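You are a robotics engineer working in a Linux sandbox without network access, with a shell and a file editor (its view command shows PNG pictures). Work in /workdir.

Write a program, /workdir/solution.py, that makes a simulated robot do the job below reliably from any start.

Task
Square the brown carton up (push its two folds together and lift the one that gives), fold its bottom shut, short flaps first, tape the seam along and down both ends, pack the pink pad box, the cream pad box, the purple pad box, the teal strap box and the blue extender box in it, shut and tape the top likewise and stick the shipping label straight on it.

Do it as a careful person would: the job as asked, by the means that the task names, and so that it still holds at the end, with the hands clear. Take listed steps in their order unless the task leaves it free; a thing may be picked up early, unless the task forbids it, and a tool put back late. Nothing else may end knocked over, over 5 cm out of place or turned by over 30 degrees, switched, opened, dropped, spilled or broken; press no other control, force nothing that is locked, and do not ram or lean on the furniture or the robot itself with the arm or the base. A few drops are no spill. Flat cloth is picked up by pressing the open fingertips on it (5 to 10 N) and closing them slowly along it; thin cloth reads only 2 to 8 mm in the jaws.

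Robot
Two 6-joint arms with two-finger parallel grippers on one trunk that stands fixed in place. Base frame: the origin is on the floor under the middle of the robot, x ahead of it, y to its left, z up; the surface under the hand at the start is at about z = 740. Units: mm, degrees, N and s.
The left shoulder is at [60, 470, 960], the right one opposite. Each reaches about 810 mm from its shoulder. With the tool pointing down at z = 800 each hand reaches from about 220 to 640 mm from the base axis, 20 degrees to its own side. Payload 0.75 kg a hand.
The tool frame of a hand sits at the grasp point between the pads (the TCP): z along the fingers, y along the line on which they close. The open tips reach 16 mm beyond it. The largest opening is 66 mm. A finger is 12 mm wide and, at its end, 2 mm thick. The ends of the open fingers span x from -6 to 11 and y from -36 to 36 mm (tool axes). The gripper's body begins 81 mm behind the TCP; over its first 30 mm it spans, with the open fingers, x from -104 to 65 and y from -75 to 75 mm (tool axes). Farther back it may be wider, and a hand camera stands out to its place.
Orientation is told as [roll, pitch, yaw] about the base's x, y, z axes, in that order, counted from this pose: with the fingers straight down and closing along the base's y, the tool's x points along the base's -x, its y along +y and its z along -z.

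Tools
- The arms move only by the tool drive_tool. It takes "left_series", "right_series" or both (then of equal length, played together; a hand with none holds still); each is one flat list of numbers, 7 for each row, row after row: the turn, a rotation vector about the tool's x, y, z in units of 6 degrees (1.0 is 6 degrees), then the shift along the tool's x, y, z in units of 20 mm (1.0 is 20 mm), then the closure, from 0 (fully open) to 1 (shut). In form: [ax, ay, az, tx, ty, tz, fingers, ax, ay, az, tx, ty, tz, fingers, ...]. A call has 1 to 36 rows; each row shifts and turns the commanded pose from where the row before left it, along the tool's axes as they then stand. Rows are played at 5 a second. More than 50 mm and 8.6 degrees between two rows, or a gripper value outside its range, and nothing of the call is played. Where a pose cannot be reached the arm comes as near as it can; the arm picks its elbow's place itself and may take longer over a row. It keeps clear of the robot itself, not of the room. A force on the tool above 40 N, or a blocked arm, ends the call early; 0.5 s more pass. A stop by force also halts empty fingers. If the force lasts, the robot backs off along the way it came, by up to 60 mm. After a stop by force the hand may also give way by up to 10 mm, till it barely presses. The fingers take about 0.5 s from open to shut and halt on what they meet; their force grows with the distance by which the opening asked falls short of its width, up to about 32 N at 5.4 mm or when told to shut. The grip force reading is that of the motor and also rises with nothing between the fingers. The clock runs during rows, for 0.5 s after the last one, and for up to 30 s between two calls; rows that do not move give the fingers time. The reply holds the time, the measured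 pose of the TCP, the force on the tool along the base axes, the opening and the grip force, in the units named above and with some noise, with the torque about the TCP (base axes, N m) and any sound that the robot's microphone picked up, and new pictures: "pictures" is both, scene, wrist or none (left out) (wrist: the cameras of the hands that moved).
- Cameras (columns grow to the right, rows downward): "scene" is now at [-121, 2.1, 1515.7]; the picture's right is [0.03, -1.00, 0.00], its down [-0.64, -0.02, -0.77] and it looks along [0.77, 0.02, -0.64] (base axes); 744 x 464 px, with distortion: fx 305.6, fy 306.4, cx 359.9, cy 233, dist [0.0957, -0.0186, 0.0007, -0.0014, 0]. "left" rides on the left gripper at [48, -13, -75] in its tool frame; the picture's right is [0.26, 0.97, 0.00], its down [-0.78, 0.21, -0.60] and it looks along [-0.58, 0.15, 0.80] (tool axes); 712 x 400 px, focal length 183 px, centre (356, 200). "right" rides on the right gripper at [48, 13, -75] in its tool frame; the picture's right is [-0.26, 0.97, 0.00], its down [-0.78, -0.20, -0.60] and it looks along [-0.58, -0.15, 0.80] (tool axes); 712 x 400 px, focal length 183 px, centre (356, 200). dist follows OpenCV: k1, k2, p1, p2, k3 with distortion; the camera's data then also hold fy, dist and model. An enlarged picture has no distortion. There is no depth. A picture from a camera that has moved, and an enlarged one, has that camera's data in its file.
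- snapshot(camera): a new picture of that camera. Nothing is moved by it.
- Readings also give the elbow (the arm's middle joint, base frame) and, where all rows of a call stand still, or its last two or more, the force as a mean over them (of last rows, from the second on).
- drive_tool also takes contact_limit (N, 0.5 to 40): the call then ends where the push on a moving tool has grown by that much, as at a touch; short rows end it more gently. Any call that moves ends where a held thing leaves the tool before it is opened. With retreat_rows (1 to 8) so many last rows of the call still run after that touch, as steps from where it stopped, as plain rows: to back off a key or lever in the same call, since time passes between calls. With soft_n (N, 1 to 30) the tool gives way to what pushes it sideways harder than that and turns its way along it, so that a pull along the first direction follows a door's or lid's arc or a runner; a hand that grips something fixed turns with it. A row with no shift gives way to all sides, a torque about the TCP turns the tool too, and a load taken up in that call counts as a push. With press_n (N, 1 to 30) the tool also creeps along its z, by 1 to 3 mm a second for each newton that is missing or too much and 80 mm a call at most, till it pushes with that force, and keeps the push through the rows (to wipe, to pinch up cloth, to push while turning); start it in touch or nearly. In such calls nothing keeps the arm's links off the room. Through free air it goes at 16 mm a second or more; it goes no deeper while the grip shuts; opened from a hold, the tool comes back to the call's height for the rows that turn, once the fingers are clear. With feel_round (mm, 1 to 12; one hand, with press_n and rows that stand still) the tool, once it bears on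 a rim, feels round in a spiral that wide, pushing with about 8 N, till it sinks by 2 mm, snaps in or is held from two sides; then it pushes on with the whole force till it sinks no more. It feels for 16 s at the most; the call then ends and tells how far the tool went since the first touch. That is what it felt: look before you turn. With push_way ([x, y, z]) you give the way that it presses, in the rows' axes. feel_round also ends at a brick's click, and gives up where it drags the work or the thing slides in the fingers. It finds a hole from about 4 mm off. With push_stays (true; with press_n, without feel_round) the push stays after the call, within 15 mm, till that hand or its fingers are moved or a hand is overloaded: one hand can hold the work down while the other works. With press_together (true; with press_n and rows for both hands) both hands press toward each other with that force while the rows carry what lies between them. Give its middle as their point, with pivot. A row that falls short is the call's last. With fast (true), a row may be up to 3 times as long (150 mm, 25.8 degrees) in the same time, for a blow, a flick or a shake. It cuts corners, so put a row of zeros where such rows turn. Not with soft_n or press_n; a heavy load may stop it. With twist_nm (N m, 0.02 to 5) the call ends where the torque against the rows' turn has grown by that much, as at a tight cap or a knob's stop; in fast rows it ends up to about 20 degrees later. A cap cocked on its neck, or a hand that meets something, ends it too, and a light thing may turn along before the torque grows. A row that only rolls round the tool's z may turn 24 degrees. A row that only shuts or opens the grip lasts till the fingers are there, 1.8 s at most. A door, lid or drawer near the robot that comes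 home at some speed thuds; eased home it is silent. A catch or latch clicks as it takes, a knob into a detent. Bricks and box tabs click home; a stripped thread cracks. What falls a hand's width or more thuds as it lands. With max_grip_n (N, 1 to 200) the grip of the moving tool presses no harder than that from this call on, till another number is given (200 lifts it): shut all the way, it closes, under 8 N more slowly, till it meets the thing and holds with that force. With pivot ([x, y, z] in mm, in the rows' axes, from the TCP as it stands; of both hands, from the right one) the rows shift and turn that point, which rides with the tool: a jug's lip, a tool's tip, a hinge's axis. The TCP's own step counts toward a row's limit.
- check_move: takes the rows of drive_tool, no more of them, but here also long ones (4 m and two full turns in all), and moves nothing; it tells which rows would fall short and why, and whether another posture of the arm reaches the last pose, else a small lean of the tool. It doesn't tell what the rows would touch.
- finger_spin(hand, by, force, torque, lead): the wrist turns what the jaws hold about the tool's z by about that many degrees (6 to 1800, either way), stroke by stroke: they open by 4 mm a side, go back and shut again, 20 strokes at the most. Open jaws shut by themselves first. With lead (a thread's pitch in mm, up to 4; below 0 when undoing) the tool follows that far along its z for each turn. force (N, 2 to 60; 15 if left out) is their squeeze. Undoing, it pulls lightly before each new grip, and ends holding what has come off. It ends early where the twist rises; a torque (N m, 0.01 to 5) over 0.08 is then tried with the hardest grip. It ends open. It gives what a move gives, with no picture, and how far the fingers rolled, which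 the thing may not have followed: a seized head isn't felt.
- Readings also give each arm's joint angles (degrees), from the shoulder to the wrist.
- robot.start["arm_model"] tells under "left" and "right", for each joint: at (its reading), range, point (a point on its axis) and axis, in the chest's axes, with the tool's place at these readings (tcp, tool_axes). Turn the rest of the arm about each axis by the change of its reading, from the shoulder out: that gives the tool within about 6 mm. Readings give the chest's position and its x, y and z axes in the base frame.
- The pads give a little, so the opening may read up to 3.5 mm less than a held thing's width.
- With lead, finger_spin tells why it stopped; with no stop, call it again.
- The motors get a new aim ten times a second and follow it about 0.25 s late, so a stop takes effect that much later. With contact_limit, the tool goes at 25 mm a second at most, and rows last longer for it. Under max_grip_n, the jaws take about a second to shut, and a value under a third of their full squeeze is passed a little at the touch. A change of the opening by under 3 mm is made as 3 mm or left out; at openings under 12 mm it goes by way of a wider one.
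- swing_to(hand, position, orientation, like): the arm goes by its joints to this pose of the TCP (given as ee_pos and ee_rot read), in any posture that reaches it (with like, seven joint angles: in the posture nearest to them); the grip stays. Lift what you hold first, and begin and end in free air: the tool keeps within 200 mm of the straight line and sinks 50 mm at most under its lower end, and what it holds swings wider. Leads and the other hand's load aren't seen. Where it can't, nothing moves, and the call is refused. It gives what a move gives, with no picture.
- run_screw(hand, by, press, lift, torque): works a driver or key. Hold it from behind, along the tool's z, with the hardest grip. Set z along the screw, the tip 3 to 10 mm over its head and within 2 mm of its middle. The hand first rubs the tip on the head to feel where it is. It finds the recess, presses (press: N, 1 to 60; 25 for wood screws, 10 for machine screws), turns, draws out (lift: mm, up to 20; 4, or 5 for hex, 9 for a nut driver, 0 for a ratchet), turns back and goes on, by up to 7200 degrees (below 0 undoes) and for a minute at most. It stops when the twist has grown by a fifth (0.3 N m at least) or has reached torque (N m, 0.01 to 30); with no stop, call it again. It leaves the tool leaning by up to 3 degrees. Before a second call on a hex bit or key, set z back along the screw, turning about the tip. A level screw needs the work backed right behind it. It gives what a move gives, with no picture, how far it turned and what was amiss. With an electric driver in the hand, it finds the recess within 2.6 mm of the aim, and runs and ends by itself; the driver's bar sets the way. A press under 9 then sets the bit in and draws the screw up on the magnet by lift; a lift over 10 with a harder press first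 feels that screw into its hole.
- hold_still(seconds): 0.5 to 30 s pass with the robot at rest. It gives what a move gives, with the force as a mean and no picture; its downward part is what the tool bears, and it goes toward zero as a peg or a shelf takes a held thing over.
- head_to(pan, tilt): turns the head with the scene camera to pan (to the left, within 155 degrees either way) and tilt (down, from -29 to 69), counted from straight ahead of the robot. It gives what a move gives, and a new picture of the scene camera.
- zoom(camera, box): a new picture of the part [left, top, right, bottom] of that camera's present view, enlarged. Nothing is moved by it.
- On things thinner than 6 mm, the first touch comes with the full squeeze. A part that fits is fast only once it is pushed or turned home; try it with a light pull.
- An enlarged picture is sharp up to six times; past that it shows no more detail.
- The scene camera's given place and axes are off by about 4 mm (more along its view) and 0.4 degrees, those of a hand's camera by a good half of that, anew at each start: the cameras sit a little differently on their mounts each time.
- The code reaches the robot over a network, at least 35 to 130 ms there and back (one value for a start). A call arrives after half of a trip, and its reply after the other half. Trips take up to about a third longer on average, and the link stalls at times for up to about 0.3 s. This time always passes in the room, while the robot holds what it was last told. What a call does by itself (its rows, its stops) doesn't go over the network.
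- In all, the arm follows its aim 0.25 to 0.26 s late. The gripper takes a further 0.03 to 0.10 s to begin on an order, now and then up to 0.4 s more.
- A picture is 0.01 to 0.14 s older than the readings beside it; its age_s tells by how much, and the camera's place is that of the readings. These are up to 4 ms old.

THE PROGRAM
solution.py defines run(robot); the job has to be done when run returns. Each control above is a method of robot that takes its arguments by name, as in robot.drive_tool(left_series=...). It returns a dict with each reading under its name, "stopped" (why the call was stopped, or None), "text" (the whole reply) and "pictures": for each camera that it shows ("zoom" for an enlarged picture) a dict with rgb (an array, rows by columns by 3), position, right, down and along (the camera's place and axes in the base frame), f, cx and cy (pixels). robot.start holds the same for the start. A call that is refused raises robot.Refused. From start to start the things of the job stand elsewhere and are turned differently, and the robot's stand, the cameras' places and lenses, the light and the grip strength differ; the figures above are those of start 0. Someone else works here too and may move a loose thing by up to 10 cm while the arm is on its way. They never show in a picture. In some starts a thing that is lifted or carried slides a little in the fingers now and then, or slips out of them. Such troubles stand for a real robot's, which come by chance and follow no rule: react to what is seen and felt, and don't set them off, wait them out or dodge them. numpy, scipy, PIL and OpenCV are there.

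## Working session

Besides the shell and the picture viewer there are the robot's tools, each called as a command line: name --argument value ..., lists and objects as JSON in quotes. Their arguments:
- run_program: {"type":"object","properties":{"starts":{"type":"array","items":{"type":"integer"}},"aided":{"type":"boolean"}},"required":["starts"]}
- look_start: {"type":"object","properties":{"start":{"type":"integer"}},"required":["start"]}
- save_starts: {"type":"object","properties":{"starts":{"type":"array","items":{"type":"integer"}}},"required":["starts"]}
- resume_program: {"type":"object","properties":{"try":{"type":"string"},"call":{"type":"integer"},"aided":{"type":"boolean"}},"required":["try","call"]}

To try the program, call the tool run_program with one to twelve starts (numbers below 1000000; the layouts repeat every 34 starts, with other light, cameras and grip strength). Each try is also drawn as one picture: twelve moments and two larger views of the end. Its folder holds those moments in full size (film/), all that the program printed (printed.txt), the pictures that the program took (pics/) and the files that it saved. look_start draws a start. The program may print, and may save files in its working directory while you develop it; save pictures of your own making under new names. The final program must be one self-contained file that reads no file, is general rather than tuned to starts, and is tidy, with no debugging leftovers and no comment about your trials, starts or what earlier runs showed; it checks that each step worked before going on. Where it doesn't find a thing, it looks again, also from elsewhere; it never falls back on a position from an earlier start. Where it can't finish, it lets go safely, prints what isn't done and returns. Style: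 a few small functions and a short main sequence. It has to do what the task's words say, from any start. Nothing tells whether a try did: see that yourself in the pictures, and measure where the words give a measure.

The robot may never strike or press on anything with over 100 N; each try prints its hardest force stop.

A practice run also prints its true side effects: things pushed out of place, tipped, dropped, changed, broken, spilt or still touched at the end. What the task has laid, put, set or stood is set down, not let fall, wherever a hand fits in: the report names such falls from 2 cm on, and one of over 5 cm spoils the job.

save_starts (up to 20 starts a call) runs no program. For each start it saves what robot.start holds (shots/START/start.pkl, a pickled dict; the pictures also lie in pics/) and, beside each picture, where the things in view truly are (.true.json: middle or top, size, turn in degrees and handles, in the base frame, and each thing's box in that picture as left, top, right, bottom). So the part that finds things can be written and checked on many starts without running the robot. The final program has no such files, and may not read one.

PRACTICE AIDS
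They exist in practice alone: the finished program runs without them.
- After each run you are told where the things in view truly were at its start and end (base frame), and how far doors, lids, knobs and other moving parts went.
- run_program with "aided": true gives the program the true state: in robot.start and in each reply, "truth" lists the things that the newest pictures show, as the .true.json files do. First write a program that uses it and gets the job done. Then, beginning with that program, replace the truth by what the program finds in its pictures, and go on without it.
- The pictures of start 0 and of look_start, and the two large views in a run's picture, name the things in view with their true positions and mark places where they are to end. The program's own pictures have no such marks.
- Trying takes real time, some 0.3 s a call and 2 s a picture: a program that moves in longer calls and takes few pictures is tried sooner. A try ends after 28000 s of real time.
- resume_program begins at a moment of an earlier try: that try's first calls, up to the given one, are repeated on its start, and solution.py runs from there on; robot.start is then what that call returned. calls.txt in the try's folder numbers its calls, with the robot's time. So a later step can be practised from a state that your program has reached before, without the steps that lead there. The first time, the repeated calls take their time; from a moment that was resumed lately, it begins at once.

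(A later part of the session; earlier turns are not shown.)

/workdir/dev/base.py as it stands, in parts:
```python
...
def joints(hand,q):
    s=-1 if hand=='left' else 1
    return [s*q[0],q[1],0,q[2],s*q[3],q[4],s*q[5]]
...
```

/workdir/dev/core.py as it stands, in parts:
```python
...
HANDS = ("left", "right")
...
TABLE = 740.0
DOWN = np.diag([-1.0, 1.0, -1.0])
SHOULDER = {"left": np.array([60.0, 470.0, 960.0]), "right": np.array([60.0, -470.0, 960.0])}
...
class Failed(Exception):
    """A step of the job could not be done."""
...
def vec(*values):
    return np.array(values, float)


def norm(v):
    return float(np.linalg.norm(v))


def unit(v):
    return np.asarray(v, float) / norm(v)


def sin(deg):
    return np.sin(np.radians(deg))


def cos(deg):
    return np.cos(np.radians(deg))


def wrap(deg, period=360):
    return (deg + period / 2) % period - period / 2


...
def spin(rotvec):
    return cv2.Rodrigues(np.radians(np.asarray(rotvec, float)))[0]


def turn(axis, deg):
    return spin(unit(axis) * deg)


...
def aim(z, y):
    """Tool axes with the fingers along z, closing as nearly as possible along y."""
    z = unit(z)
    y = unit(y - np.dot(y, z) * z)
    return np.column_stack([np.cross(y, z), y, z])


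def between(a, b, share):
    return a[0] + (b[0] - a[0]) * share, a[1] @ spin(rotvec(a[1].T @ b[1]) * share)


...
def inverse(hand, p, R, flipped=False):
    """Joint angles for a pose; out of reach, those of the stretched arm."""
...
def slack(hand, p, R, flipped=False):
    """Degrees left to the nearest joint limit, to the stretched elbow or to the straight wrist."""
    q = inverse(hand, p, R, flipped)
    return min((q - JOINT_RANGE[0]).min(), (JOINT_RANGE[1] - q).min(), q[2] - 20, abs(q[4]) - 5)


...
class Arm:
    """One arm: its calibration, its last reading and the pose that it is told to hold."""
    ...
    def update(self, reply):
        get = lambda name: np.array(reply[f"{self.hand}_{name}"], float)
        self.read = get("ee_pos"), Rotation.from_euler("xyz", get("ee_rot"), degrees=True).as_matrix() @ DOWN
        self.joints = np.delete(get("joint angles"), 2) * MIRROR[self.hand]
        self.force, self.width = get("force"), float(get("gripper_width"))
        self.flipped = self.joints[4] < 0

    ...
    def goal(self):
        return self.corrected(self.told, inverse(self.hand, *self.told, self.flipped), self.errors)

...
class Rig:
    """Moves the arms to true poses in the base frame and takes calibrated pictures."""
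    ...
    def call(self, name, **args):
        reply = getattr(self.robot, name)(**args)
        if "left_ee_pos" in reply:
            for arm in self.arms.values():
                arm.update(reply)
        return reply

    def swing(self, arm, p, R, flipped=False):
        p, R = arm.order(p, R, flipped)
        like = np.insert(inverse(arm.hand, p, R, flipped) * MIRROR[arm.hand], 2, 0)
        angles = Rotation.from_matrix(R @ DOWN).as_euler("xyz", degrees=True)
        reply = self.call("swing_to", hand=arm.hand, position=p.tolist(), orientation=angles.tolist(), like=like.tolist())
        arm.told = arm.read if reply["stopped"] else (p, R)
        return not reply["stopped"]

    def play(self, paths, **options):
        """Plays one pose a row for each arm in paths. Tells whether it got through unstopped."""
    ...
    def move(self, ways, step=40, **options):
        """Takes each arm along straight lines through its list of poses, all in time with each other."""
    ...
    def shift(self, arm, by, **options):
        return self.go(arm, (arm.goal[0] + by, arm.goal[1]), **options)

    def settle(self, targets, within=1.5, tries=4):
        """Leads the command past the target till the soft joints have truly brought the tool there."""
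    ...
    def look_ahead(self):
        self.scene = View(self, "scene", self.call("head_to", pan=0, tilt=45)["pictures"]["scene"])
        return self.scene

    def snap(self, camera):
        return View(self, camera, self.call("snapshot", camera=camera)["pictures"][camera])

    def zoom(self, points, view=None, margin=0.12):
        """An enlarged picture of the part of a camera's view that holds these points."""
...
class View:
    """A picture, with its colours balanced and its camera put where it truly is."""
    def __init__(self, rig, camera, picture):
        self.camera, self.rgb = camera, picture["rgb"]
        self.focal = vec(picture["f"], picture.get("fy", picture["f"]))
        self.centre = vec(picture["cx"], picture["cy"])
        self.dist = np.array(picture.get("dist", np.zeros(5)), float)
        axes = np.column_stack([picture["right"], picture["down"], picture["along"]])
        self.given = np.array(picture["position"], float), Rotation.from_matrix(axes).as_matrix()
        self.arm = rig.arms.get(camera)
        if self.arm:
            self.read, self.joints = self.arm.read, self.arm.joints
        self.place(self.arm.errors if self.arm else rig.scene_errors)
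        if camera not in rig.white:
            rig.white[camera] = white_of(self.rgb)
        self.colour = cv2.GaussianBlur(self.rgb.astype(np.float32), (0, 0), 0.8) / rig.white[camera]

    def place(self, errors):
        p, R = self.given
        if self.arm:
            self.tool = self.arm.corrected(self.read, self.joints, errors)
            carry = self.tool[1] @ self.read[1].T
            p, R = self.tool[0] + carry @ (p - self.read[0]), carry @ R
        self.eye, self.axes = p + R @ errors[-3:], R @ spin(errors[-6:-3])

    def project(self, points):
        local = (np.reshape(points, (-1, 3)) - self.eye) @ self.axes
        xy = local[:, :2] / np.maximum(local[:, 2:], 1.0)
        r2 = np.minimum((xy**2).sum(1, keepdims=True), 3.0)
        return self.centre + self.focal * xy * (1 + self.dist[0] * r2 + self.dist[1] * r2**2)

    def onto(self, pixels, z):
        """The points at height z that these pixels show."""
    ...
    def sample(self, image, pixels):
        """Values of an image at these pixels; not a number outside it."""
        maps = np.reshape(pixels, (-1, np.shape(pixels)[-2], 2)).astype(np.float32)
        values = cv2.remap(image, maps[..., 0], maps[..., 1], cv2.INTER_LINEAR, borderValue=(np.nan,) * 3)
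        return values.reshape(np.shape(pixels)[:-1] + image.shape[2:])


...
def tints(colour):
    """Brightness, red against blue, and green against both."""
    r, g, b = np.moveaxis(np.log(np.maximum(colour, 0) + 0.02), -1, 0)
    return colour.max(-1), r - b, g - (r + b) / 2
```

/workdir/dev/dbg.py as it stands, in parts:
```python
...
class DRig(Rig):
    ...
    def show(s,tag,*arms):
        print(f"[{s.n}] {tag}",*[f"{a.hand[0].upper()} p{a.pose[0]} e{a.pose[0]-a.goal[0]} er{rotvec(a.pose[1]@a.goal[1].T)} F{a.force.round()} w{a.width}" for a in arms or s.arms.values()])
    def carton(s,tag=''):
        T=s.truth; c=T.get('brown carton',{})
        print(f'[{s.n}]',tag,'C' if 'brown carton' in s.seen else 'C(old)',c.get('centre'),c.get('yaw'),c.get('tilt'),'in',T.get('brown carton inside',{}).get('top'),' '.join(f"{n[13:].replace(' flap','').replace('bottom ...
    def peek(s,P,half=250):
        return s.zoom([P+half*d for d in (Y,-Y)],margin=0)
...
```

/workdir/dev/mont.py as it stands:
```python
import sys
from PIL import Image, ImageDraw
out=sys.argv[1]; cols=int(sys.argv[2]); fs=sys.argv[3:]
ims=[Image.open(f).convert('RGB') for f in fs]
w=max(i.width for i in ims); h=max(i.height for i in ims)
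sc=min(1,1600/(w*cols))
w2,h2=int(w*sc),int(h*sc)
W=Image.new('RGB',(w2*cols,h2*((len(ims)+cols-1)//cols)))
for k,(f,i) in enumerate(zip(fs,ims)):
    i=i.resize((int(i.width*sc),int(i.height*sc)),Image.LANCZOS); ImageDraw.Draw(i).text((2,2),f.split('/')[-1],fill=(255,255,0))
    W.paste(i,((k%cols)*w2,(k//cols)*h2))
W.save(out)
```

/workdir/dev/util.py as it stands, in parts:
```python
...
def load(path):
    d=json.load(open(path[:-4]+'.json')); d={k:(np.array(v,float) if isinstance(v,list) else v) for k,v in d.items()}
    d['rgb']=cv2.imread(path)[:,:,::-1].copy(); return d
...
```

View /workdir/view/a.png

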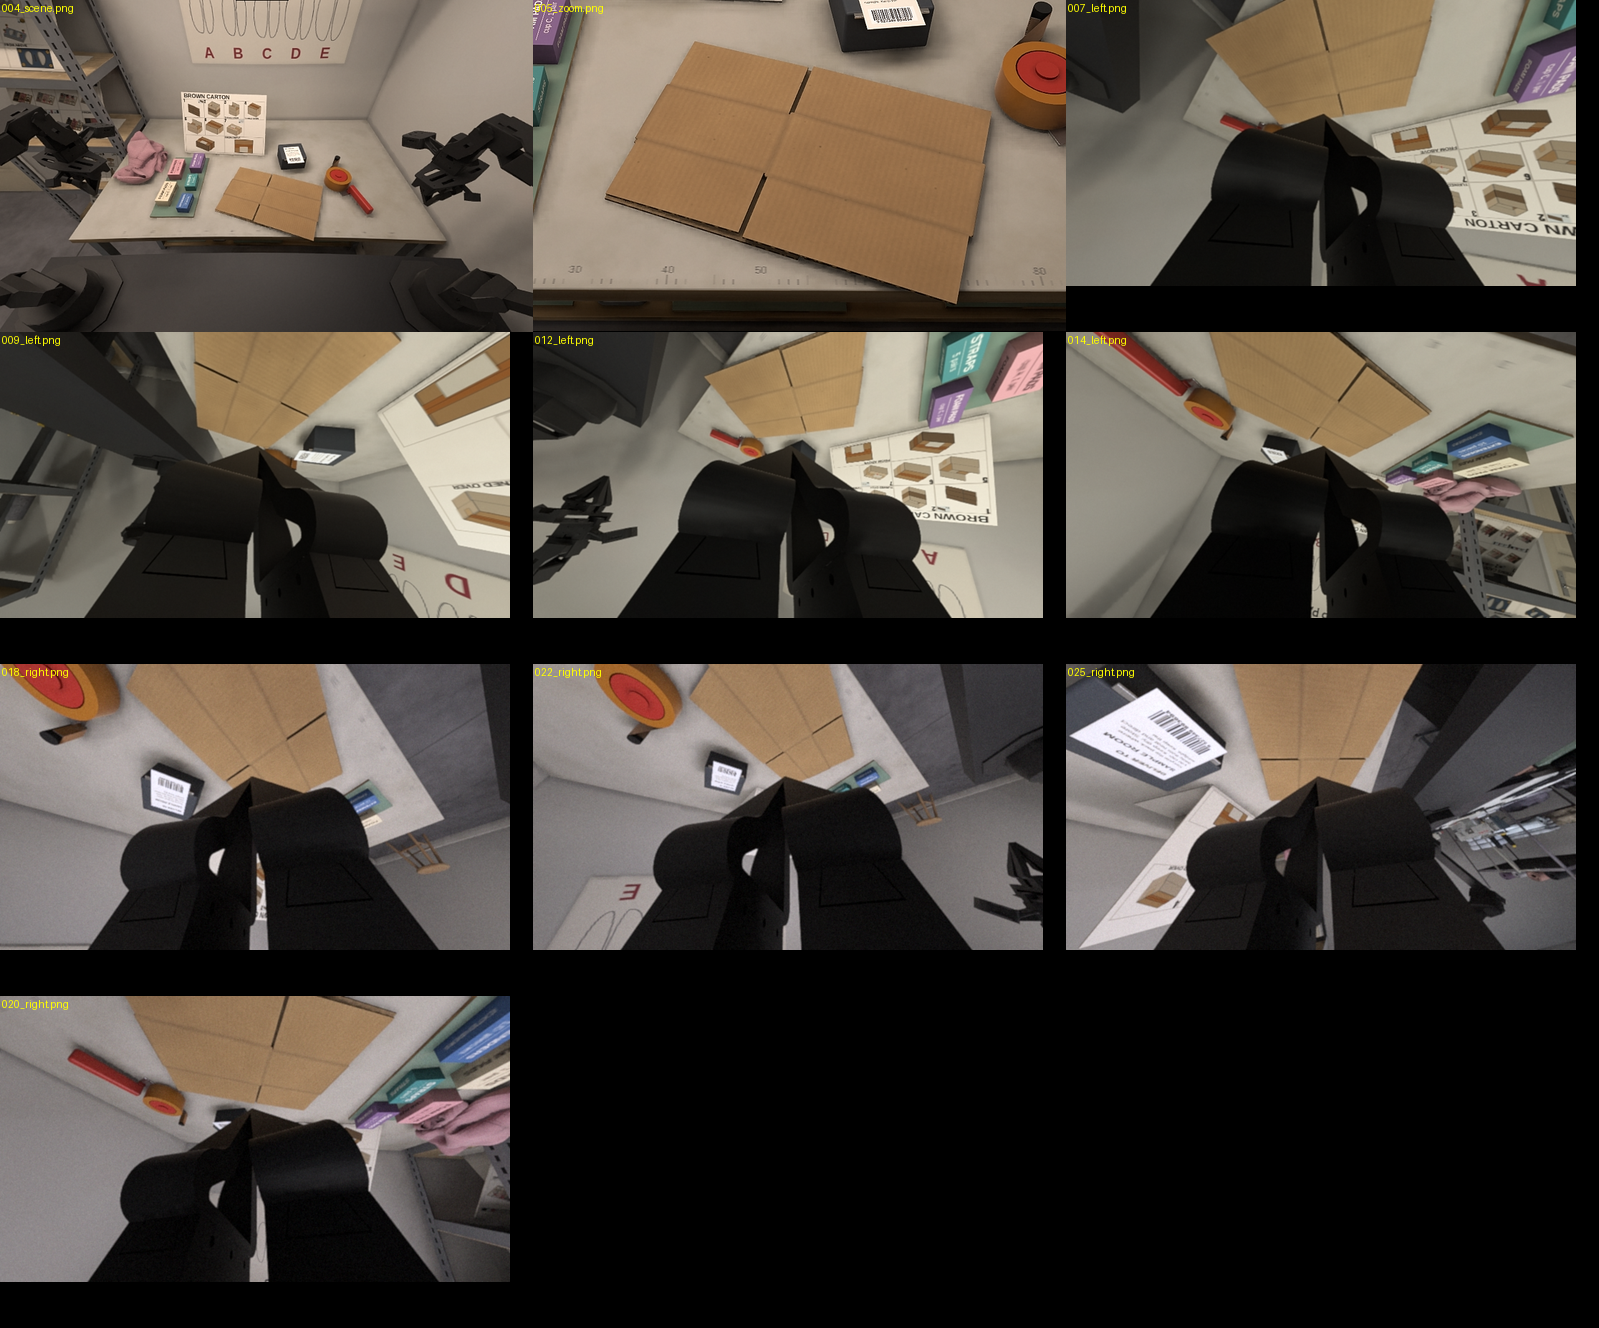

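```bash
cd /workdir; cat > dev/vision.py <<'EOF'


def card_mask(view):
    """Where a picture shows bare brown card."""
    light, warm, green = tints(view.colour)
    return (light > 0.22) & (warm > 0.3) & (warm < 1.0) & (green > -0.03) & (green < 0.2)


def blobs(mask, least=40):
    """The outlines of a mask's patches in pixels, largest first."""
    mask = cv2.morphologyEx(mask.astype(np.uint8), cv2.MORPH_OPEN, np.ones((3, 3), np.uint8))
    found = cv2.findContours(mask, cv2.RETR_EXTERNAL, cv2.CHAIN_APPROX_NONE)[0]
    return [c[:, 0].astype(float) for c in sorted(found, key=cv2.contourArea, reverse=True) if cv2.contourArea(c) >= least]


def rectangle(points):
    """Middle, heading of the long side, length and width of the least rectangle round some points."""
    middle, (a, b), angle = cv2.minAreaRect(points[:, :2].astype(np.float32))
    return np.array(middle), wrap(angle + (90 if b > a else 0), 180), max(a, b), min(a, b)


class Target:
    """How a kind of thing stands out in a picture: where it is, where it may be hidden, and a signal for its edges."""

    def __init__(self, view, mask, signal, hidden=None):
        self.view = view
        hidden = tints(view.colour)[0] < 0.2 if hidden is None else hidden
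        self.layers = np.dstack([mask, hidden, signal]).astype(np.float32)


def card_target(view):
    return Target(view, card_mask(view), view.colour[..., 0] - view.colour[..., 2])


def outline(view, solids, spacing=7):
    """Points on the outline of some convex solids, as blends of two corners, with outward normals."""
    corners, first = np.vstack(solids), np.cumsum([0] + [len(s) for s in solids])
    pixels = np.clip(view.project(corners), -3000, 3000)
    cover = np.zeros(view.rgb.shape[:2], np.uint8)
    rows = []
    for a, b in zip(first, first[1:]):
        hull = a + cv2.convexHull(pixels[a:b].astype(np.float32), returnPoints=False)[:, 0]
        cv2.fillConvexPoly(cover, np.round(pixels[hull] * 16).astype(np.int32), 1, shift=4)
        for i, j in zip(hull, np.roll(hull, -1)):
            side = pixels[j] - pixels[i]
            count = int(min(norm(side), 1500) / spacing)
            rows += [(i, j, (k + 0.5) / count, side[1] / norm(side), -side[0] / norm(side)) for k in range(count)]
    rows = np.reshape(rows, (-1, 5))
    blend = np.zeros((len(rows), len(corners)))
    blend[np.arange(len(rows)), rows[:, 0].astype(int)] = 1 - rows[:, 2]
    blend[np.arange(len(rows)), rows[:, 1].astype(int)] = rows[:, 2]
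    if not len(rows):
        return blend, rows[:, 3:]
    beyond = view.project(blend @ corners)[:, None] + rows[:, None, 3:] * vec(2, 5)[:, None]
    free = view.sample(cover.astype(np.float32), beyond).max(1) < 0.5
    return blend[free], rows[free, 3:]


def find_edges(target, solids, reach):
    """Matches the solids' outline with the thing's edges in the picture, within reach pixels."""
    blend, normals = outline(target.view, solids)
    if not len(blend):
        return blend, normals, normals, 0
    pixels = target.view.project(blend @ np.vstack(solids))
    steps = np.arange(-reach - 4, reach + 4.1, 0.5)
    mask, hidden, signal = np.moveaxis(target.view.sample(target.layers, pixels[:, None] + normals[:, None] * steps[:, None]), -1, 0)
    fall = np.nan_to_num(signal[:, 6:-10] - signal[:, 10:-6])
    plain = (mask[:, :-16] > 0.5) & (mask[:, 16:] < 0.5) & (hidden[:, 16:] < 0.5)
    score = np.where(plain, fall, 0) / (1 + (steps[8:-8] / reach) ** 2)
    best = score[:, 1:-1].argmax(1) + 1
    a, b, c = (fall[np.arange(len(best)), best + k] for k in (-1, 0, 1))
    offset = steps[8 + best] + 0.25 * np.clip((a - c) / np.minimum(a - 2 * b + c, -1e-6), -2, 2)
    good = score.max(1) > 0.02
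    in_sight = good | (hidden[:, len(steps) // 2 + 8] < 0.5)
    return blend[good], normals[good], (pixels + normals * offset[:, None])[good], in_sight.sum()


def fit(targets, shape, start, spread, reaches=(25, 12, 6, 4), prepare=None, expected=None):
    """Adjusts the parameters of shape (a list of convex solids) till its outline lies on the edges seen.

    spread tells how far each may be from what is expected. Returns them, and the share of the
    outline in sight that then matches, for each picture.
    """
    values, spread = np.array(start, float), np.array(spread, float)
    expected = values.copy() if expected is None else expected

    def misses(values):
        if prepare:
            prepare(values)
        corners = np.vstack(shape(values))
        return [((t.view.project(blend @ corners) - seen) * normals).sum(1) for t, (blend, normals, seen, _) in zip(targets, edges)]

    for reach in reaches:
        if prepare:
            prepare(values)
        edges = [find_edges(t, shape(values), reach) for t in targets]
        for _ in range(3):
            miss = np.concatenate(misses(values))
            slopes = np.column_stack([(np.concatenate(misses(values + d)) - miss) * 100 for d in np.diag(spread / 100)])
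            scale = reach / 5
            weight = 0.3 / (scale**2 + miss**2)
            values += spread * np.linalg.solve((slopes.T * weight) @ slopes + np.eye(len(values)),
                                               -(slopes.T * weight) @ miss - (values - expected) / spread)
    return values, [(np.abs(m) < 2.5).sum() / max(e[3], 12) for m, e in zip(misses(values), edges)]


# ---------------------------------------------------------------- calibration

def placed(solids, x, y, yaw, z=TABLE):
    R = turn(Z, yaw)
    return [s @ R.T + vec(x, y, z) for s in solids]


def flat_carton(k=np.zeros(8)):
    """The upper faces of the flat carton. x runs from fold to fold, the raised one ahead."""
    def sheet(x0, x1, half, z0, z1):
        return np.array([(x, y, z) for x, z in ((x0, z0), (x1, z1)) for y in (-half, half)], float)
    return [sheet(-206 - k[0], -35, 47, 7.5, 13.5), sheet(-202.5 - k[1], -38, 133.5 + k[2], 7.5, 13.5),
            sheet(-35, 206 + k[0], 51, 13.5, 13.5), sheet(-32, 202.5 + k[1], 137 + k[3], 13.5, 13.5),
            sheet(-202.5 - k[1], 32, 137 + k[3], 3.5, 3.5), sheet(38, 202.5 + k[1], 133.5 + k[2], 3.5, 9.5)]
EOF
cat > dev/t_cal.py <<'EOF'
import sys,pickle,time
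exec(open('/workdir/dev/core.py').read()); exec(open('/workdir/dev/vision.py').read())
np.set_printoptions(precision=2,suppress=True,linewidth=200)
class Fake: pass
def draw(t,solids,reach=4):
    im=t.view.rgb.copy(); im[t.layers[...,0]>0.5]=im[t.layers[...,0]>0.5]*0.8
    b,n=outline(t.view,solids)
    for q in t.view.project(b@np.vstack(solids)): cv2.circle(im,tuple(int(round(c)) for c in q),1,(255,0,0),-1)
    for q in find_edges(t,solids,reach)[2]: cv2.circle(im,tuple(int(round(c)) for c in q),1,(0,255,0),-1)
    return im
for d in sys.argv[1:]:
    start,data,truth=pickle.load(open(d+'/cal.pkl','rb')); rb=Fake(); rb.start=start; g=Rig(rb); views=[]
    for cam,pic,reply in data:
        for a in g.arms.values(): a.update(reply)
        views.append(View(g,cam,pic))
    c=truth['brown carton inside']; u=turn(Z,c['yaw'])@X; v=np.cross(Z,u); C=vec(*c['top'][:2],750)+45*v+85*u
    m,yaw,L,W=rectangle(views[0].onto(blobs(card_mask(views[0]))[0],750)); yaw=wrap(yaw+90,180)-90
    print(d,'true',C,c['yaw'],'rect',m,yaw,L,W,g.white)
    T=[card_target(v) for v in views[1:]]; t0=time.time()
    def prepare(x):
        for t in T: t.view.place({'scene':x[3:9],'left':x[9:24],'right':x[24:39]}[t.view.camera])
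    arm=[2,1,1,3,2,3,4,4,2,.25,.25,.25,2,2,2]
    x,q=fit(T,lambda x:placed(flat_carton(x[39:]),*x[:3]),[*m,yaw]+[0]*40,[20,20,3,.4,.4,.4,4,4,6]+arm*2+[2]*4,(45,30,20,12,6,4,3),prepare)
    print(' pose',x[:3],'scene',x[3:9],'\n L',x[9:24],'\n R',x[24:39],'\n k',x[39:],np.array(q),time.time()-t0)
    for i,t in enumerate(T): cv2.imwrite(f'/tmp/c{i}.png',draw(t,placed(flat_carton(x[39:]),*x[:3]))[:,:,::-1])
EOF
python3 dev/t_cal.py runs/009_start6 runs/009_start21 runs/009_start8;  python3 dev/mont.py view/a.png 3 /tmp/c?.png
```

```text
runs/009_start6 true [ 420. -150.  750.] -90.0 rect [ 427.48 -157.46] -89.76648461818695 411.6982116699219 277.28240966796875 {'scene': array([166.85, 169.36, 162.5 ], dtype=float32), 'left': array([193.89, 197.4 , 196.17], dtype=float32), 'right': array([196.81, 198.12, 196.6 ], dtype=float32)}
 pose [ 424.65 -152.26  -90.05] scene [-0.4  -0.17 -0.08 -0.94 -2.38  4.2 ] 
 L [ 2.11 -0.06 -0.2  -5.43 -0.32 -0.55 -0.04  1.16  0.56 -0.09 -0.16 -0.11 -0.66 -1.75 -0.86] 
 R [-0.27 -0.43  0.11  0.08 -1.41  2.29 -2.85 -2.32  0.47  0.16 -0.12 -0.05 -0.83 -0.02 -2.96] 
 k [-0.13 -0.19 -0.57  0.05] [0.95 1.   0.99 0.99 0.98 0.91 1.   1.   0.91] 1.9421863555908203
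runs/009_start21 true [ 448.74 -265.91  750.  ] -81.0 rect [ 447.39 -263.84] -80.4183120727539 420.2213439941406 278.1117248535156 {'scene': array([161.81, 160.48, 153.2 ], dtype=float32), 'left': array([190.87, 186.28, 177.62], dtype=float32), 'right': array([161.22, 156.36, 147.62], dtype=float32)}
 pose [ 453.03 -263.75  -80.58] scene [ 0.09  0.12 -0.25  2.15 -1.05  9.03] 
 L [ 1.28  0.2  -0.37 -1.56  1.3  -0.57 -0.57  2.86  0.5   0.08 -0.11 -0.03 -3.23  1.09 -0.53] 
 R [-0.23 -0.28  0.13  1.04 -1.78  1.9  -3.24 -0.72  1.65  0.13 -0.02  0.01 -0.36  0.88 -3.88] 
 k [ 0.01 -0.35 -0.2   0.09] [0.95 0.96 0.92 0.94 0.88 0.93 0.94 0.99 0.92] 1.9275219440460205
runs/009_start8 true [454.88 -60.02 750.  ] -109.0 rect [418.58 -48.3 ] -107.42816925048828 408.8539123535156 328.7683410644531 {'scene': array([166.22, 151.48, 136.33], dtype=float32), 'left': array([152.97, 147.92, 133.9 ], dtype=float32), 'right': array([152.7 , 146.02, 144.77], dtype=float32)}
 pose [ 453.6   -57.89 -109.2 ] scene [ 0.31 -0.01 -0.17  0.93 -1.76 -0.14] 
 L [ 0.34  0.18 -0.43 -1.04  0.36 -1.43 -0.37  1.38  1.   -0.09  0.37  0.27 -0.53 -0.31  1.42] 
 R [ 0.83  0.02 -0.15 -1.68 -0.71 -3.32 -2.23 -0.05  0.55  0.05  0.09  0.02  1.19  1.38  2.04] 
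 k [0.33 0.49 0.33 0.42] [0.98 0.98 1.   1.   0.99 0.95 0.99 0.93 0.82] 1.9594504833221436
```

View /workdir/view/a.png

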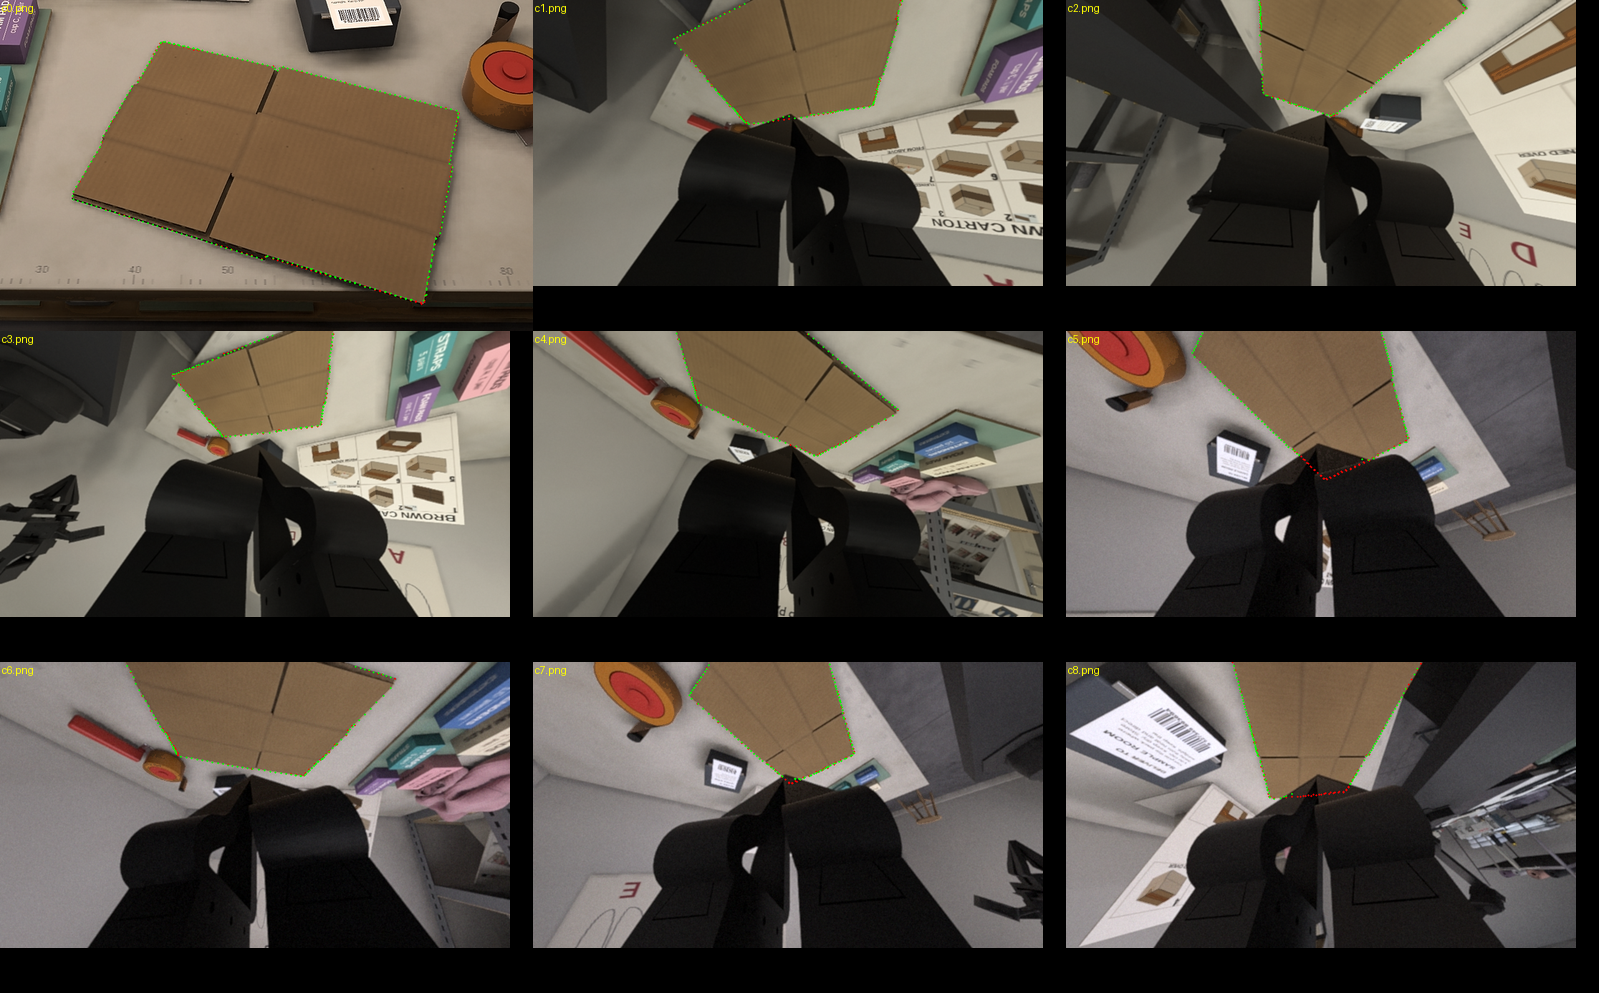

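```bash
cd /workdir; cat runs/009_start8/calls.txt | tr '\n' ';'; echo
sed -i 's/self.centre = vec(picture\["cx"\], picture\["cy"\])/self.centre = vec(picture["cx"], picture["cy"]) - 0.5/' dev/core.py
python3 - <<'EOF'
s=open('/workdir/dev/vision.py').read()
s=s[:s.index('def flat_carton')]+'''def flat_carton():
    """The upper faces of the flat carton. x runs from fold to fold, the raised one ahead."""
    def sheet(x0, x1, half, z0, z1):
        return np.array([(x, y, z) for x, z in ((x0, z0), (x1, z1)) for y in (-half, half)], float)
    return [sheet(-206, -35, 47, 7.5, 13.5), sheet(-202.5, -38, 133.5, 7.5, 13.5), sheet(-35, 206, 51, 13.5, 13.5),
            sheet(-32, 202.5, 137, 13.5, 13.5), sheet(-202.5, 32, 137, 3.5, 3.5), sheet(38, 202.5, 133.5, 3.5, 9.5)]


def park(rig, *arms):
    for arm in arms or rig.arms.values():
        side = np.sign(SHOULDER[arm.hand][1])
        rig.swing(arm, vec(220, 400 * side, 1090), turn(Z, -20 * side) @ DOWN)


def find_flat_carton(rig):
    """x, y and heading of the flat carton, and the enlarged picture that shows it."""
    view = rig.look_ahead()
    mask = card_mask(view) & (tints(view.colour)[0] > 0.5)
    for blob in blobs(mask, 1500):
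        middle, yaw, length, width = rectangle(view.onto(blob, TABLE + 10))
        if abs(length - 412) < 50 and abs(width - 276) < 60:
            guess = [*middle, wrap(yaw + 90, 180) - 90]
            target = card_target(rig.zoom(np.vstack(placed(flat_carton(), *guess))))
            place, match = fit([target], lambda v: placed(flat_carton(), *v), guess, [20, 20, 4], (45, 25, 12, 6))
            return place, target
    raise Failed("the flat carton was not found")


def survey_poses(arm, middle):
    """Four unlike postures from which a hand's camera sees a place on the table."""
    out = (middle - SHOULDER[arm.hand]) * vec(1, 1, 0)
    ahead, side = unit(out), np.cross(Z, unit(out))
    for back, aside, height, twist in ((30, 0, 270, 0), (50, 120, 240, 50), (140, 0, 340, 0), (50, -110, 240, -50)):
        p = middle - (back + 0.85 * max(0, norm(out) - 560)) * ahead + aside * side + height * Z
        yield p, aim(middle - p, side) @ turn(Z, twist) @ turn(Y, 10)


def calibrate(rig):
    """Finds the joints' zero errors and the cameras' mounting errors from many views of the flat carton."""
    place, target = find_flat_carton(rig)
    targets = [target]
    for arm in rig.arms.values():
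        for pose in survey_poses(arm, vec(*place[:2], TABLE)):
            rig.swing(arm, *pose)
            targets.append(card_target(rig.snap(arm.hand)))
        park(rig, arm)
    parts = {"scene": slice(3, 9), "left": slice(9, 24), "right": slice(24, 39)}

    def prepare(values):
        for t in targets:
            t.view.place(values[parts[t.view.camera]])

    arm_spread = [2, 0.7, 0.7, 3, 2, 3, 3, 3, 1.5, 0.25, 0.25, 0.25, 2, 2, 2]
    values, match = fit(targets, lambda v: placed(flat_carton(), *v[:3]), [*place] + [0] * 36,
                        [20, 20, 3, 0.4, 0.4, 0.4, 4, 4, 6] + 2 * arm_spread, (45, 30, 20, 12, 6, 4, 3), prepare)
    rig.scene_errors, rig.left.errors, rig.right.errors = (values[part] for part in parts.values())
    rig.scene.place(rig.scene_errors)
    return values[:3], match
'''
open('/workdir/dev/vision.py','w').write(s)
EOF
cat >> dev/dbg.py <<'EOF'
def checkpoint(g,name,**state):
    d={k:v for k,v in g.__dict__.items() if k!='robot'}
    pickle.dump((d,state),open(f'ck_{name}.pkl','wb')); open(f'ck_{name}.txt','w').write(f"{g.n} {g.reply['clock']}")
def restore(robot):
    import base64,zlib,io
    class U(pickle.Unpickler):
        def find_class(s,m,n): return globals()[n] if n in globals() and m.split('.')[0] not in('numpy','builtins') else super().find_class(m,n)
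    d,state=U(io.BytesIO(zlib.decompress(base64.b64decode(CK)))).load()
    g=DRig.__new__(DRig); g.__dict__.update(d); g.robot=robot
    return g,state
EOF
cat > dev/build.py <<'EOF'
"""build.py exp.py [rundir ckname]"""
import sys,base64,zlib,os
parts=['core','vision']+[p for p in ('steps',) if os.path.exists(f'/workdir/dev/{p}.py')]+['dbg']
s=''.join(open(f'/workdir/dev/{p}.py').read() for p in parts)+'\n'+open('/workdir/dev/'+sys.argv[1]).read()
if len(sys.argv)>2:
    s+='\nCK="'+base64.b64encode(zlib.compress(open(f'/workdir/runs/{sys.argv[2]}/ck_{sys.argv[3]}.pkl','rb').read())).decode()+'"\n'
    print('resume at',open(f'/workdir/runs/{sys.argv[2]}/ck_{sys.argv[3]}.txt').read())
open('/workdir/solution.py','w').write(s); compile(s,'s','exec'); print(len(s))
EOF
python3 - <<'EOF'
s=open('/workdir/dev/dbg.py').read()
s=s.replace("""    d={k:v for k,v in g.__dict__.items() if k!='robot'}
    pickle.dump((d,state),open(f'ck_{name}.pkl','wb'));""","""    import copy
    d={k:v for k,v in g.__dict__.items() if k not in('robot','arms','left','right','scene','reply')}
    d['reply']={k:v for k,v in g.reply.items() if k!='pictures'}
    d['_arms']={h:dict(a.__dict__) for h,a in g.arms.items()}
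    d['_scene']={k:v for k,v in g.scene.__dict__.items() if k not in('rgb','colour')}; d['_shape']=g.scene.rgb.shape
    pickle.dump((d,state),open(f'ck_{name}.pkl','wb'));""")
s=s.replace("""g.robot=robot
    return""","""g.robot=robot
    g.arms={h:Arm(h) for h in HANDS}; g.left,g.right=g.arms.values()
    for h in HANDS: g.arms[h].__dict__.update(d['_arms'][h])
    g.scene=View.__new__(View); g.scene.__dict__.update(d['_scene']); g.scene.rgb=np.zeros(d['_shape'],np.uint8)
    return""")
s=s.replace("""    class U(pickle.Unpickler):
        def find_class(s,m,n): return globals()[n] if n in globals() and m.split('.')[0] not in('numpy','builtins') else super().find_class(m,n)
    d,state=U(io.BytesIO(zlib.decompress(base64.b64decode(CK)))).load()""","    d,state=pickle.loads(zlib.decompress(base64.b64decode(CK)))")
open('/workdir/dev/dbg.py','w').write(s)
EOF
cat > dev/e5.py <<'EOF'
def tip(p,R): return p-16*R[:,2],R
def run(robot):
    g=DRig(robot); L,Rt=g.left,g.right
    park(g); place,m=calibrate(g); print(place,np.array(m),L.errors,Rt.errors,sep='\n')
    checkpoint(g,'cal',place=place)
    C=vec(*place[:2],TABLE); u=turn(Z,place[2])@X; v=np.cross(Z,u)
    RL=aim(-Z+0.45*u,v); RR=aim(-Z-0.3*u,-v)
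    g.move({L:[tip(C-222*u+200*Z,RL),tip(C-222*u+20*Z,RL)],Rt:[tip(C+220*u+200*Z,RR),tip(C+220*u+20*Z,RR)]})
    g.settle({L:tip(C-218*u+4*Z,RL),Rt:tip(C+218*u+4*Z,RR)}); g.show('down')
    g.peek(C,300); g.carton()
    g.move({L:[(L.goal[0]+10*u,L.goal[1])],Rt:[(Rt.goal[0]-16*u,Rt.goal[1])]},step=4); g.show('push'); g.carton()
    H=C+35*u; p0=Rt.goal[0]
    for a0,a1 in ((0,10),(10,25),(25,45),(45,70),(70,90)):
        g.play({Rt:[(p0+168*(cos(a)-1)*u+168*sin(a)*Z,Rt.goal[1]) for a in np.arange(a0+2.5,a1+.1,2.5)]}); g.show(a1); g.carton()
        if a1 in(25,70,90): g.peek(C+60*Z,300)
    g.shift(Rt,60*u); g.carton('released'); g.peek(C+60*Z,300)
    g.call('hold_still',seconds=10); g.carton('later')
EOF
python3 dev/build.py e5.py
```

```text
1 1.2 s drive_tool;2 2.4 s swing_to;3 4.7 s swing_to;4 5.8 s head_to;5 6.0 s zoom;6 7.8 s swing_to;7 7.9 s snapshot;8 9.8 s swing_to;9 9.9 s snapshot;10 11.8 s swing_to;11 11.9 s snapshot;12 13.8 s swing_to;13 13.8 s snapshot;14 15.8 s swing_to;15 17.9 s swing_to;16 17.9 s snapshot;17 19.6 s swing_to;18 19.7 s snapshot;19 21.4 s swing_to;20 21.5 s snapshot;21 23.2 s swing_to;22 23.2 s snapshot;23 25.4 s swing_to;
24946
```

run_program --starts '[6]' --aided true

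```text
start 6: the program ran to its end; ended at 59 s after 40 calls; force stops 0; side effects: none; picture: runs/010_start6/film.png
truly, at the start (base frame, mm): brown carton middle [420.0, -65.0, 742.0], turned -90.0 degrees; pink pad box middle [493.0, 284.0, 767.0], turned 3.0 degrees; brown carton inside top [375.0, -65.0, 828.0], turned -90.0 degrees; cream pad box middle [348.0, 282.0, 767.0], turned -2.0 degrees; purple pad box middle [538.0, 198.0, 767.0], turned 1.0 degrees; teal strap box middle [415.0, 197.0, 764.0], turned 4.0 degrees; blue extender box middle [303.0, 196.0, 764.0], turned -3.0 degrees; shipping label middle [654.0, -275.0, 815.0], turned -90.0 degrees; goods board middle [423.0, 240.0, 744.0], turned -89.0 degrees; brown carton left bottom flap middle [330.0, -30.0, 749.0], turned to 0.0 degrees (shut 90.0, open 0.0); brown carton front bottom flap middle [326.0, -65.0, 742.0], turned to 0.0 degrees (shut 90.0, open 0.0); brown carton left wall middle [420.0, -30.0, 749.0], turned to 2.0 degrees (shut 90.0, open 0.0); brown carton back bottom flap middle [326.0, -235.0, 752.0], turned to 0.0 degrees (shut 90.0, open 0.0); brown carton back wall middle [420.0, -235.0, 752.0], turned to 178.0 degrees (shut 90.0, open 0.0); brown carton left top flap middle [510.0, -30.0, 749.0], turned to 0.0 degrees (shut 90.0, open 0.0); brown carton front top flap middle [514.0, -65.0, 742.0], turned to 0.0 degrees (shut 90.0, open 0.0)
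truly, at the end (base frame, mm): brown carton middle [420.0, -68.0, 742.0], turned -90.0 degrees; pink pad box middle [493.0, 284.0, 767.0], turned 3.0 degrees; brown carton inside top [375.0, -68.0, 828.0], turned -90.0 degrees; cream pad box middle [348.0, 282.0, 767.0], turned -2.0 degrees; purple pad box middle [538.0, 198.0, 767.0], turned 1.0 degrees; teal strap box middle [415.0, 197.0, 764.0], turned 4.0 degrees; blue extender box middle [303.0, 196.0, 764.0], turned -3.0 degrees; shipping label middle [654.0, -275.0, 815.0], turned -90.0 degrees; brown carton left wall middle [420.0, -32.0, 749.0], turned to 2.0 degrees (shut 90.0, open 0.0); brown carton left top flap middle [510.0, -32.0, 749.0], turned to 0.0 degrees (shut 90.0, open 0.0); brown carton left bottom flap middle [330.0, -33.0, 749.0], turned to 0.0 degrees (shut 90.0, open 0.0); brown carton back wall middle [420.0, -237.0, 752.0], turned to 178.0 degrees (shut 90.0, open 0.0); brown carton front top flap middle [514.0, -68.0, 742.0], turned to 0.0 degrees (shut 90.0, open 0.0); brown carton front bottom flap middle [326.0, -68.0, 742.0], turned to 0.0 degrees (shut 90.0, open 0.0); goods board middle [423.0, 240.0, 744.0], turned -89.0 degrees; brown carton back bottom flap middle [326.0, -238.0, 752.0], turned to 0.0 degrees (shut 90.0, open 0.0)
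truly, parts that move: brown carton left bottom flap turns from 90 (shut) to 0 (open) degrees: 0 at the start, 0 to 0 on the way, 0 at the end; brown carton front bottom flap turns from 90 (shut) to 0 (open) degrees: 0 at the start, 0 to 0 on the way, 0 at the end; brown carton left wall turns from 90 (shut) to 0 (open) degrees: 2 at the start, 2 to 2 on the way, 2 at the end; brown carton back bottom flap turns from 90 (shut) to 0 (open) degrees: 0 at the start, 0 to 0 on the way, 0 at the end; brown carton back wall turns from 90 (shut) to 0 (open) degrees: 178 at the start, 178 to 178 on the way, 178 at the end; brown carton left top flap turns from 90 (shut) to 0 (open) degrees: 0 at the start, 0 to 0 on the way, 0 at the end; brown carton front top flap turns from 90 (shut) to 0 (open) degrees: 0 at the start, 0 to 0 on the way, 0 at the end; brown carton back top flap turns from 90 (shut) to 0 (open) degrees: 0 at the start, 0 to 0 on the way, 0 at the end
.9  0.2 -0.1 -0.  -2.3  0.  -2.8]
[27] down L p[426.9  74.4 758.6] e[-0.8  7.4 -2.5] er[0.6 0.7 0.2] F[-12.  16.  12.] w66.0 R p[ 425.3 -373.5  760.5] e[2.5 4.1 1.1] er[ 0.3 -0.4  0.9] F[ 4.  2. 10.] w66.0
[28]  C [420.0, -65.0, 742.0] -90.0 0 in [375.0, -65.0, 828.0] back.t=0 back.wall=178 left.b=0 left.t=0 left.wall=2 right.b=-0
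[29] push L p[428.3  65.6 758.6] e[ 0.7  8.5 -2.5] er[0.7 0.4 0.1] F[-13.  18.  10.] w66.0 R p[ 425.3 -373.6  760.5] e[  2.5 -12.    1.1] er[-0.2 -0.4  0.5] F[ -0. -14.  16.] w66.0
[29]  C [420.0, -65.0, 742.0] -90.0 0 in [375.0, -65.0, 828.0] back.t=0 back.wall=178 front.t=0 left.b=0 left.t=0 left.wall=2 right.b=-0
[30] 10 L p[426.9  63.5 758.6] e[-0.8  6.5 -2.5] er[0.6 0.5 0.2] F[-11.  14.   9.] w66.0 R p[ 416.8 -361.5  774.9] e[ -6.   -2.4 -13.7] er[-0.3  1.6 -0.1] F[ 9.  1. -8.] w66.0
[30]  C [420.0, -64.0, 742.0] -90.0 0 in [375.0, -64.0, 828.0] back.b=0 back.wall=178 front.t=0 left.b=0 left.t=0 left.wall=2 right.b=-0
[31] 25 L p[424.9  61.3 758.7] e[-2.8  4.3 -2.4] er[0.5 0.7 0.1] F[-10.  10.   8.] w66.0 R p[ 414.2 -348.8  814.7] e[ -8.6  -2.8 -15.7] er[-0.4  2.1 -0.1] F[-1. -0. -8.] w66.0
[31]  C [420.0, -66.0, 742.0] -90.0 0 in [375.0, -66.0, 828.0] back.b=0 back.wall=178 front.t=0 left.b=0 left.t=0 left.wall=2 right.b=-0
[33] 45 L p[425.1  60.9 758.8] e[-2.5  3.9 -2.4] er[0.5 0.6 0.1] F[-5.  6.  7.] w66.0 R p[ 416.3 -315.5  862. ] e[ -6.6  -3.1 -16.2] er[-0.2  2.1 -0.1] F[-0.  0. -8.] w66.0
[33]  C [420.0, -67.0, 742.0] -90.0 0 in [375.0, -67.0, 828.0] back.b=0 back.wall=178 front.b=0 front.t=0 left.b=0 left.t=0 left.wall=2 right.b=-0
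[34] 70 L p[425.4  60.5 758.6] e[-2.2  3.5 -2.6] er[0.4 0.6 0.1] F[-5.  5.  7.] w66.0 R p[ 418.4 -256.   904.2] e[ -4.5  -4.9 -13.1] er[-0.7  1.8 -0.1] F[-5. -2. -4.] w66.0
[34]  C [420.0, -67.0, 742.0] -90.0 0 in [375.0, -67.0, 828.0] back.b=0 back.wall=178 front.b=0 front.t=0 left.b=0 left.t=0 left.wall=2
[36] 90 L p[425.5  60.2 758.6] e[-2.2  3.2 -2.6] er[0.4 0.6 0.1] F[-4.  5.  6.] w66.0 R p[ 419.7 -198.6  922. ] e[-3.2 -5.  -5.4] er[-0.5  0.5  0.2] F[-11.  -8.  -2.] w66.0
[36]  C [420.0, -68.0, 742.0] -90.0 0 in [375.0, -68.0, 828.0] back.b=0 back.wall=178 front.b=0 front.t=0 left.b=0 left.t=0 left.wall=2
[38] released C [420.0, -68.0, 742.0] -90.0 0 in [375.0, -68.0, 828.0] back.b=0 back.wall=178 front.b=0 front.t=0 left.b=0 left.t=0 left.wall=2
[40] later C [420.0, -68.0, 742.0] -90.0 0 in [375.0, -68.0, 828.0] back.b=0 back.wall=178 front.b=0 front.t=0 left.b=0 left.t=0 left.wall=2
```

```bash
cd /workdir; cat > dev/see.sh <<'EOF'
#!/bin/bash
# see.sh N [cols] [dir]: montage of the last N pictures of the newest run
d=${3:-$(ls -dt /workdir/runs/* | head -1)}
python3 /workdir/dev/mont.py /workdir/view/a.png ${2:-3} $(ls $d/pics/*.png | tail -$1)
echo $d
EOF
chmod +x dev/see.sh; dev/see.sh 5
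```

```text
/workdir/runs/010_start6
```

View /workdir/view/a.png

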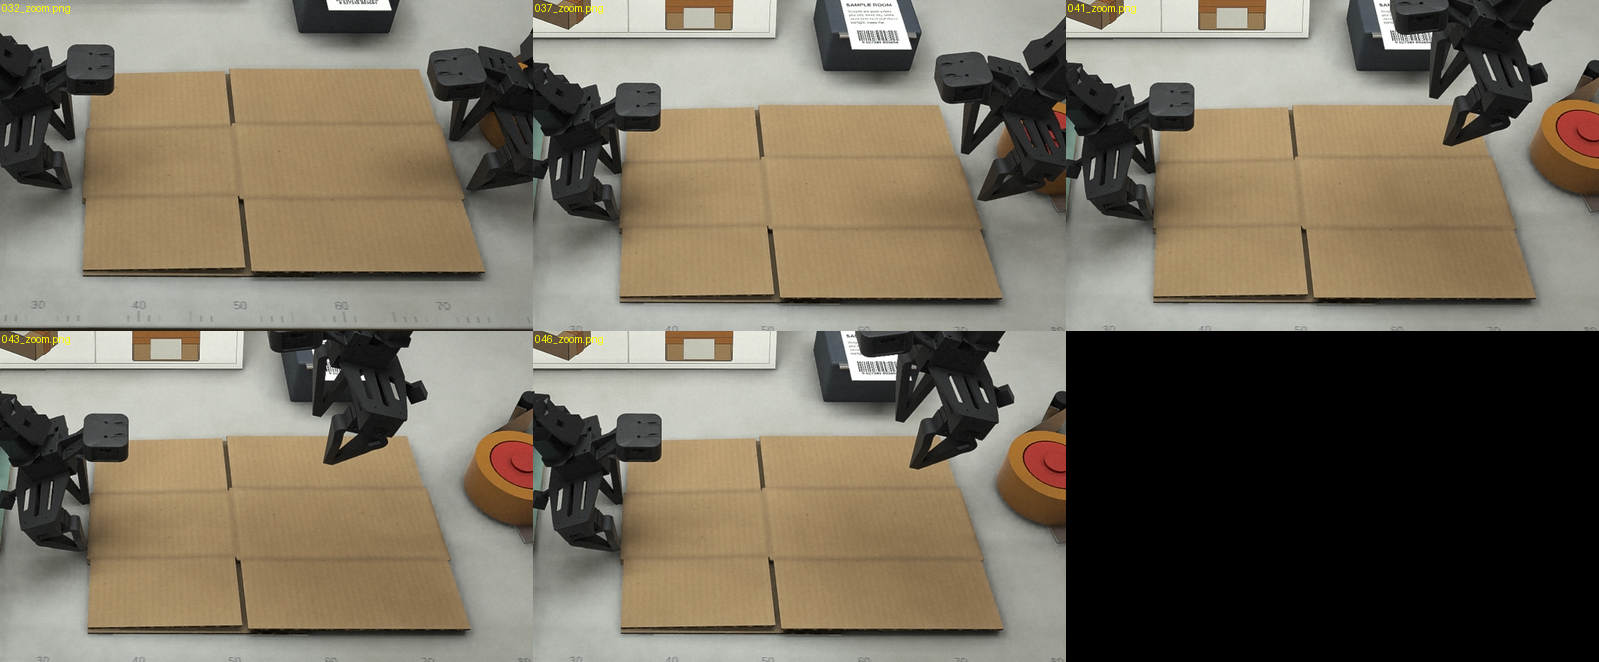

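```bash
cd /workdir
cat > dev/e6.py <<'EOF'
def run(robot):
    g=DRig(robot); rng=np.random.default_rng(1); park(g); data=[]
    for it in range(70):
        ways={}
        for a in g.arms.values():
            s=np.sign(SHOULDER[a.hand][1])
            while True:
                k=rng.choice([25,60,150]); p=a.goal[0]+rng.normal(size=3)*k; R=spin(rng.normal(size=3)*k/8)@a.goal[1]
                if not(200<p[0]<600 and 110<p[1]*s<450 and 900<p[2]<1120 and R[2,2]<0.1 and R[1,2]*s<0.3): continue
                if min(slack(a.hand,*between(a.goal,(p,R),t)) for t in np.linspace(.1,1,10))>10: break
            ways[a]=[(p,R)]
        old={a:a.goal for a in ways}; step=rng.choice([10,20,40])
        g.move(ways,step=step)
        for a in ways:
            path=np.array([inverse(a.hand,*between(old[a],ways[a][0],t)) for t in np.linspace(0,1,11)])
            data.append((a.hand,path,a.joints.copy(),a.force,np.array(g.reply[a.hand+'_torque']),step))
    pickle.dump(data,open('fr.pkl','wb'))
EOF
python3 dev/build.py e6.py
```

```text
24867
```

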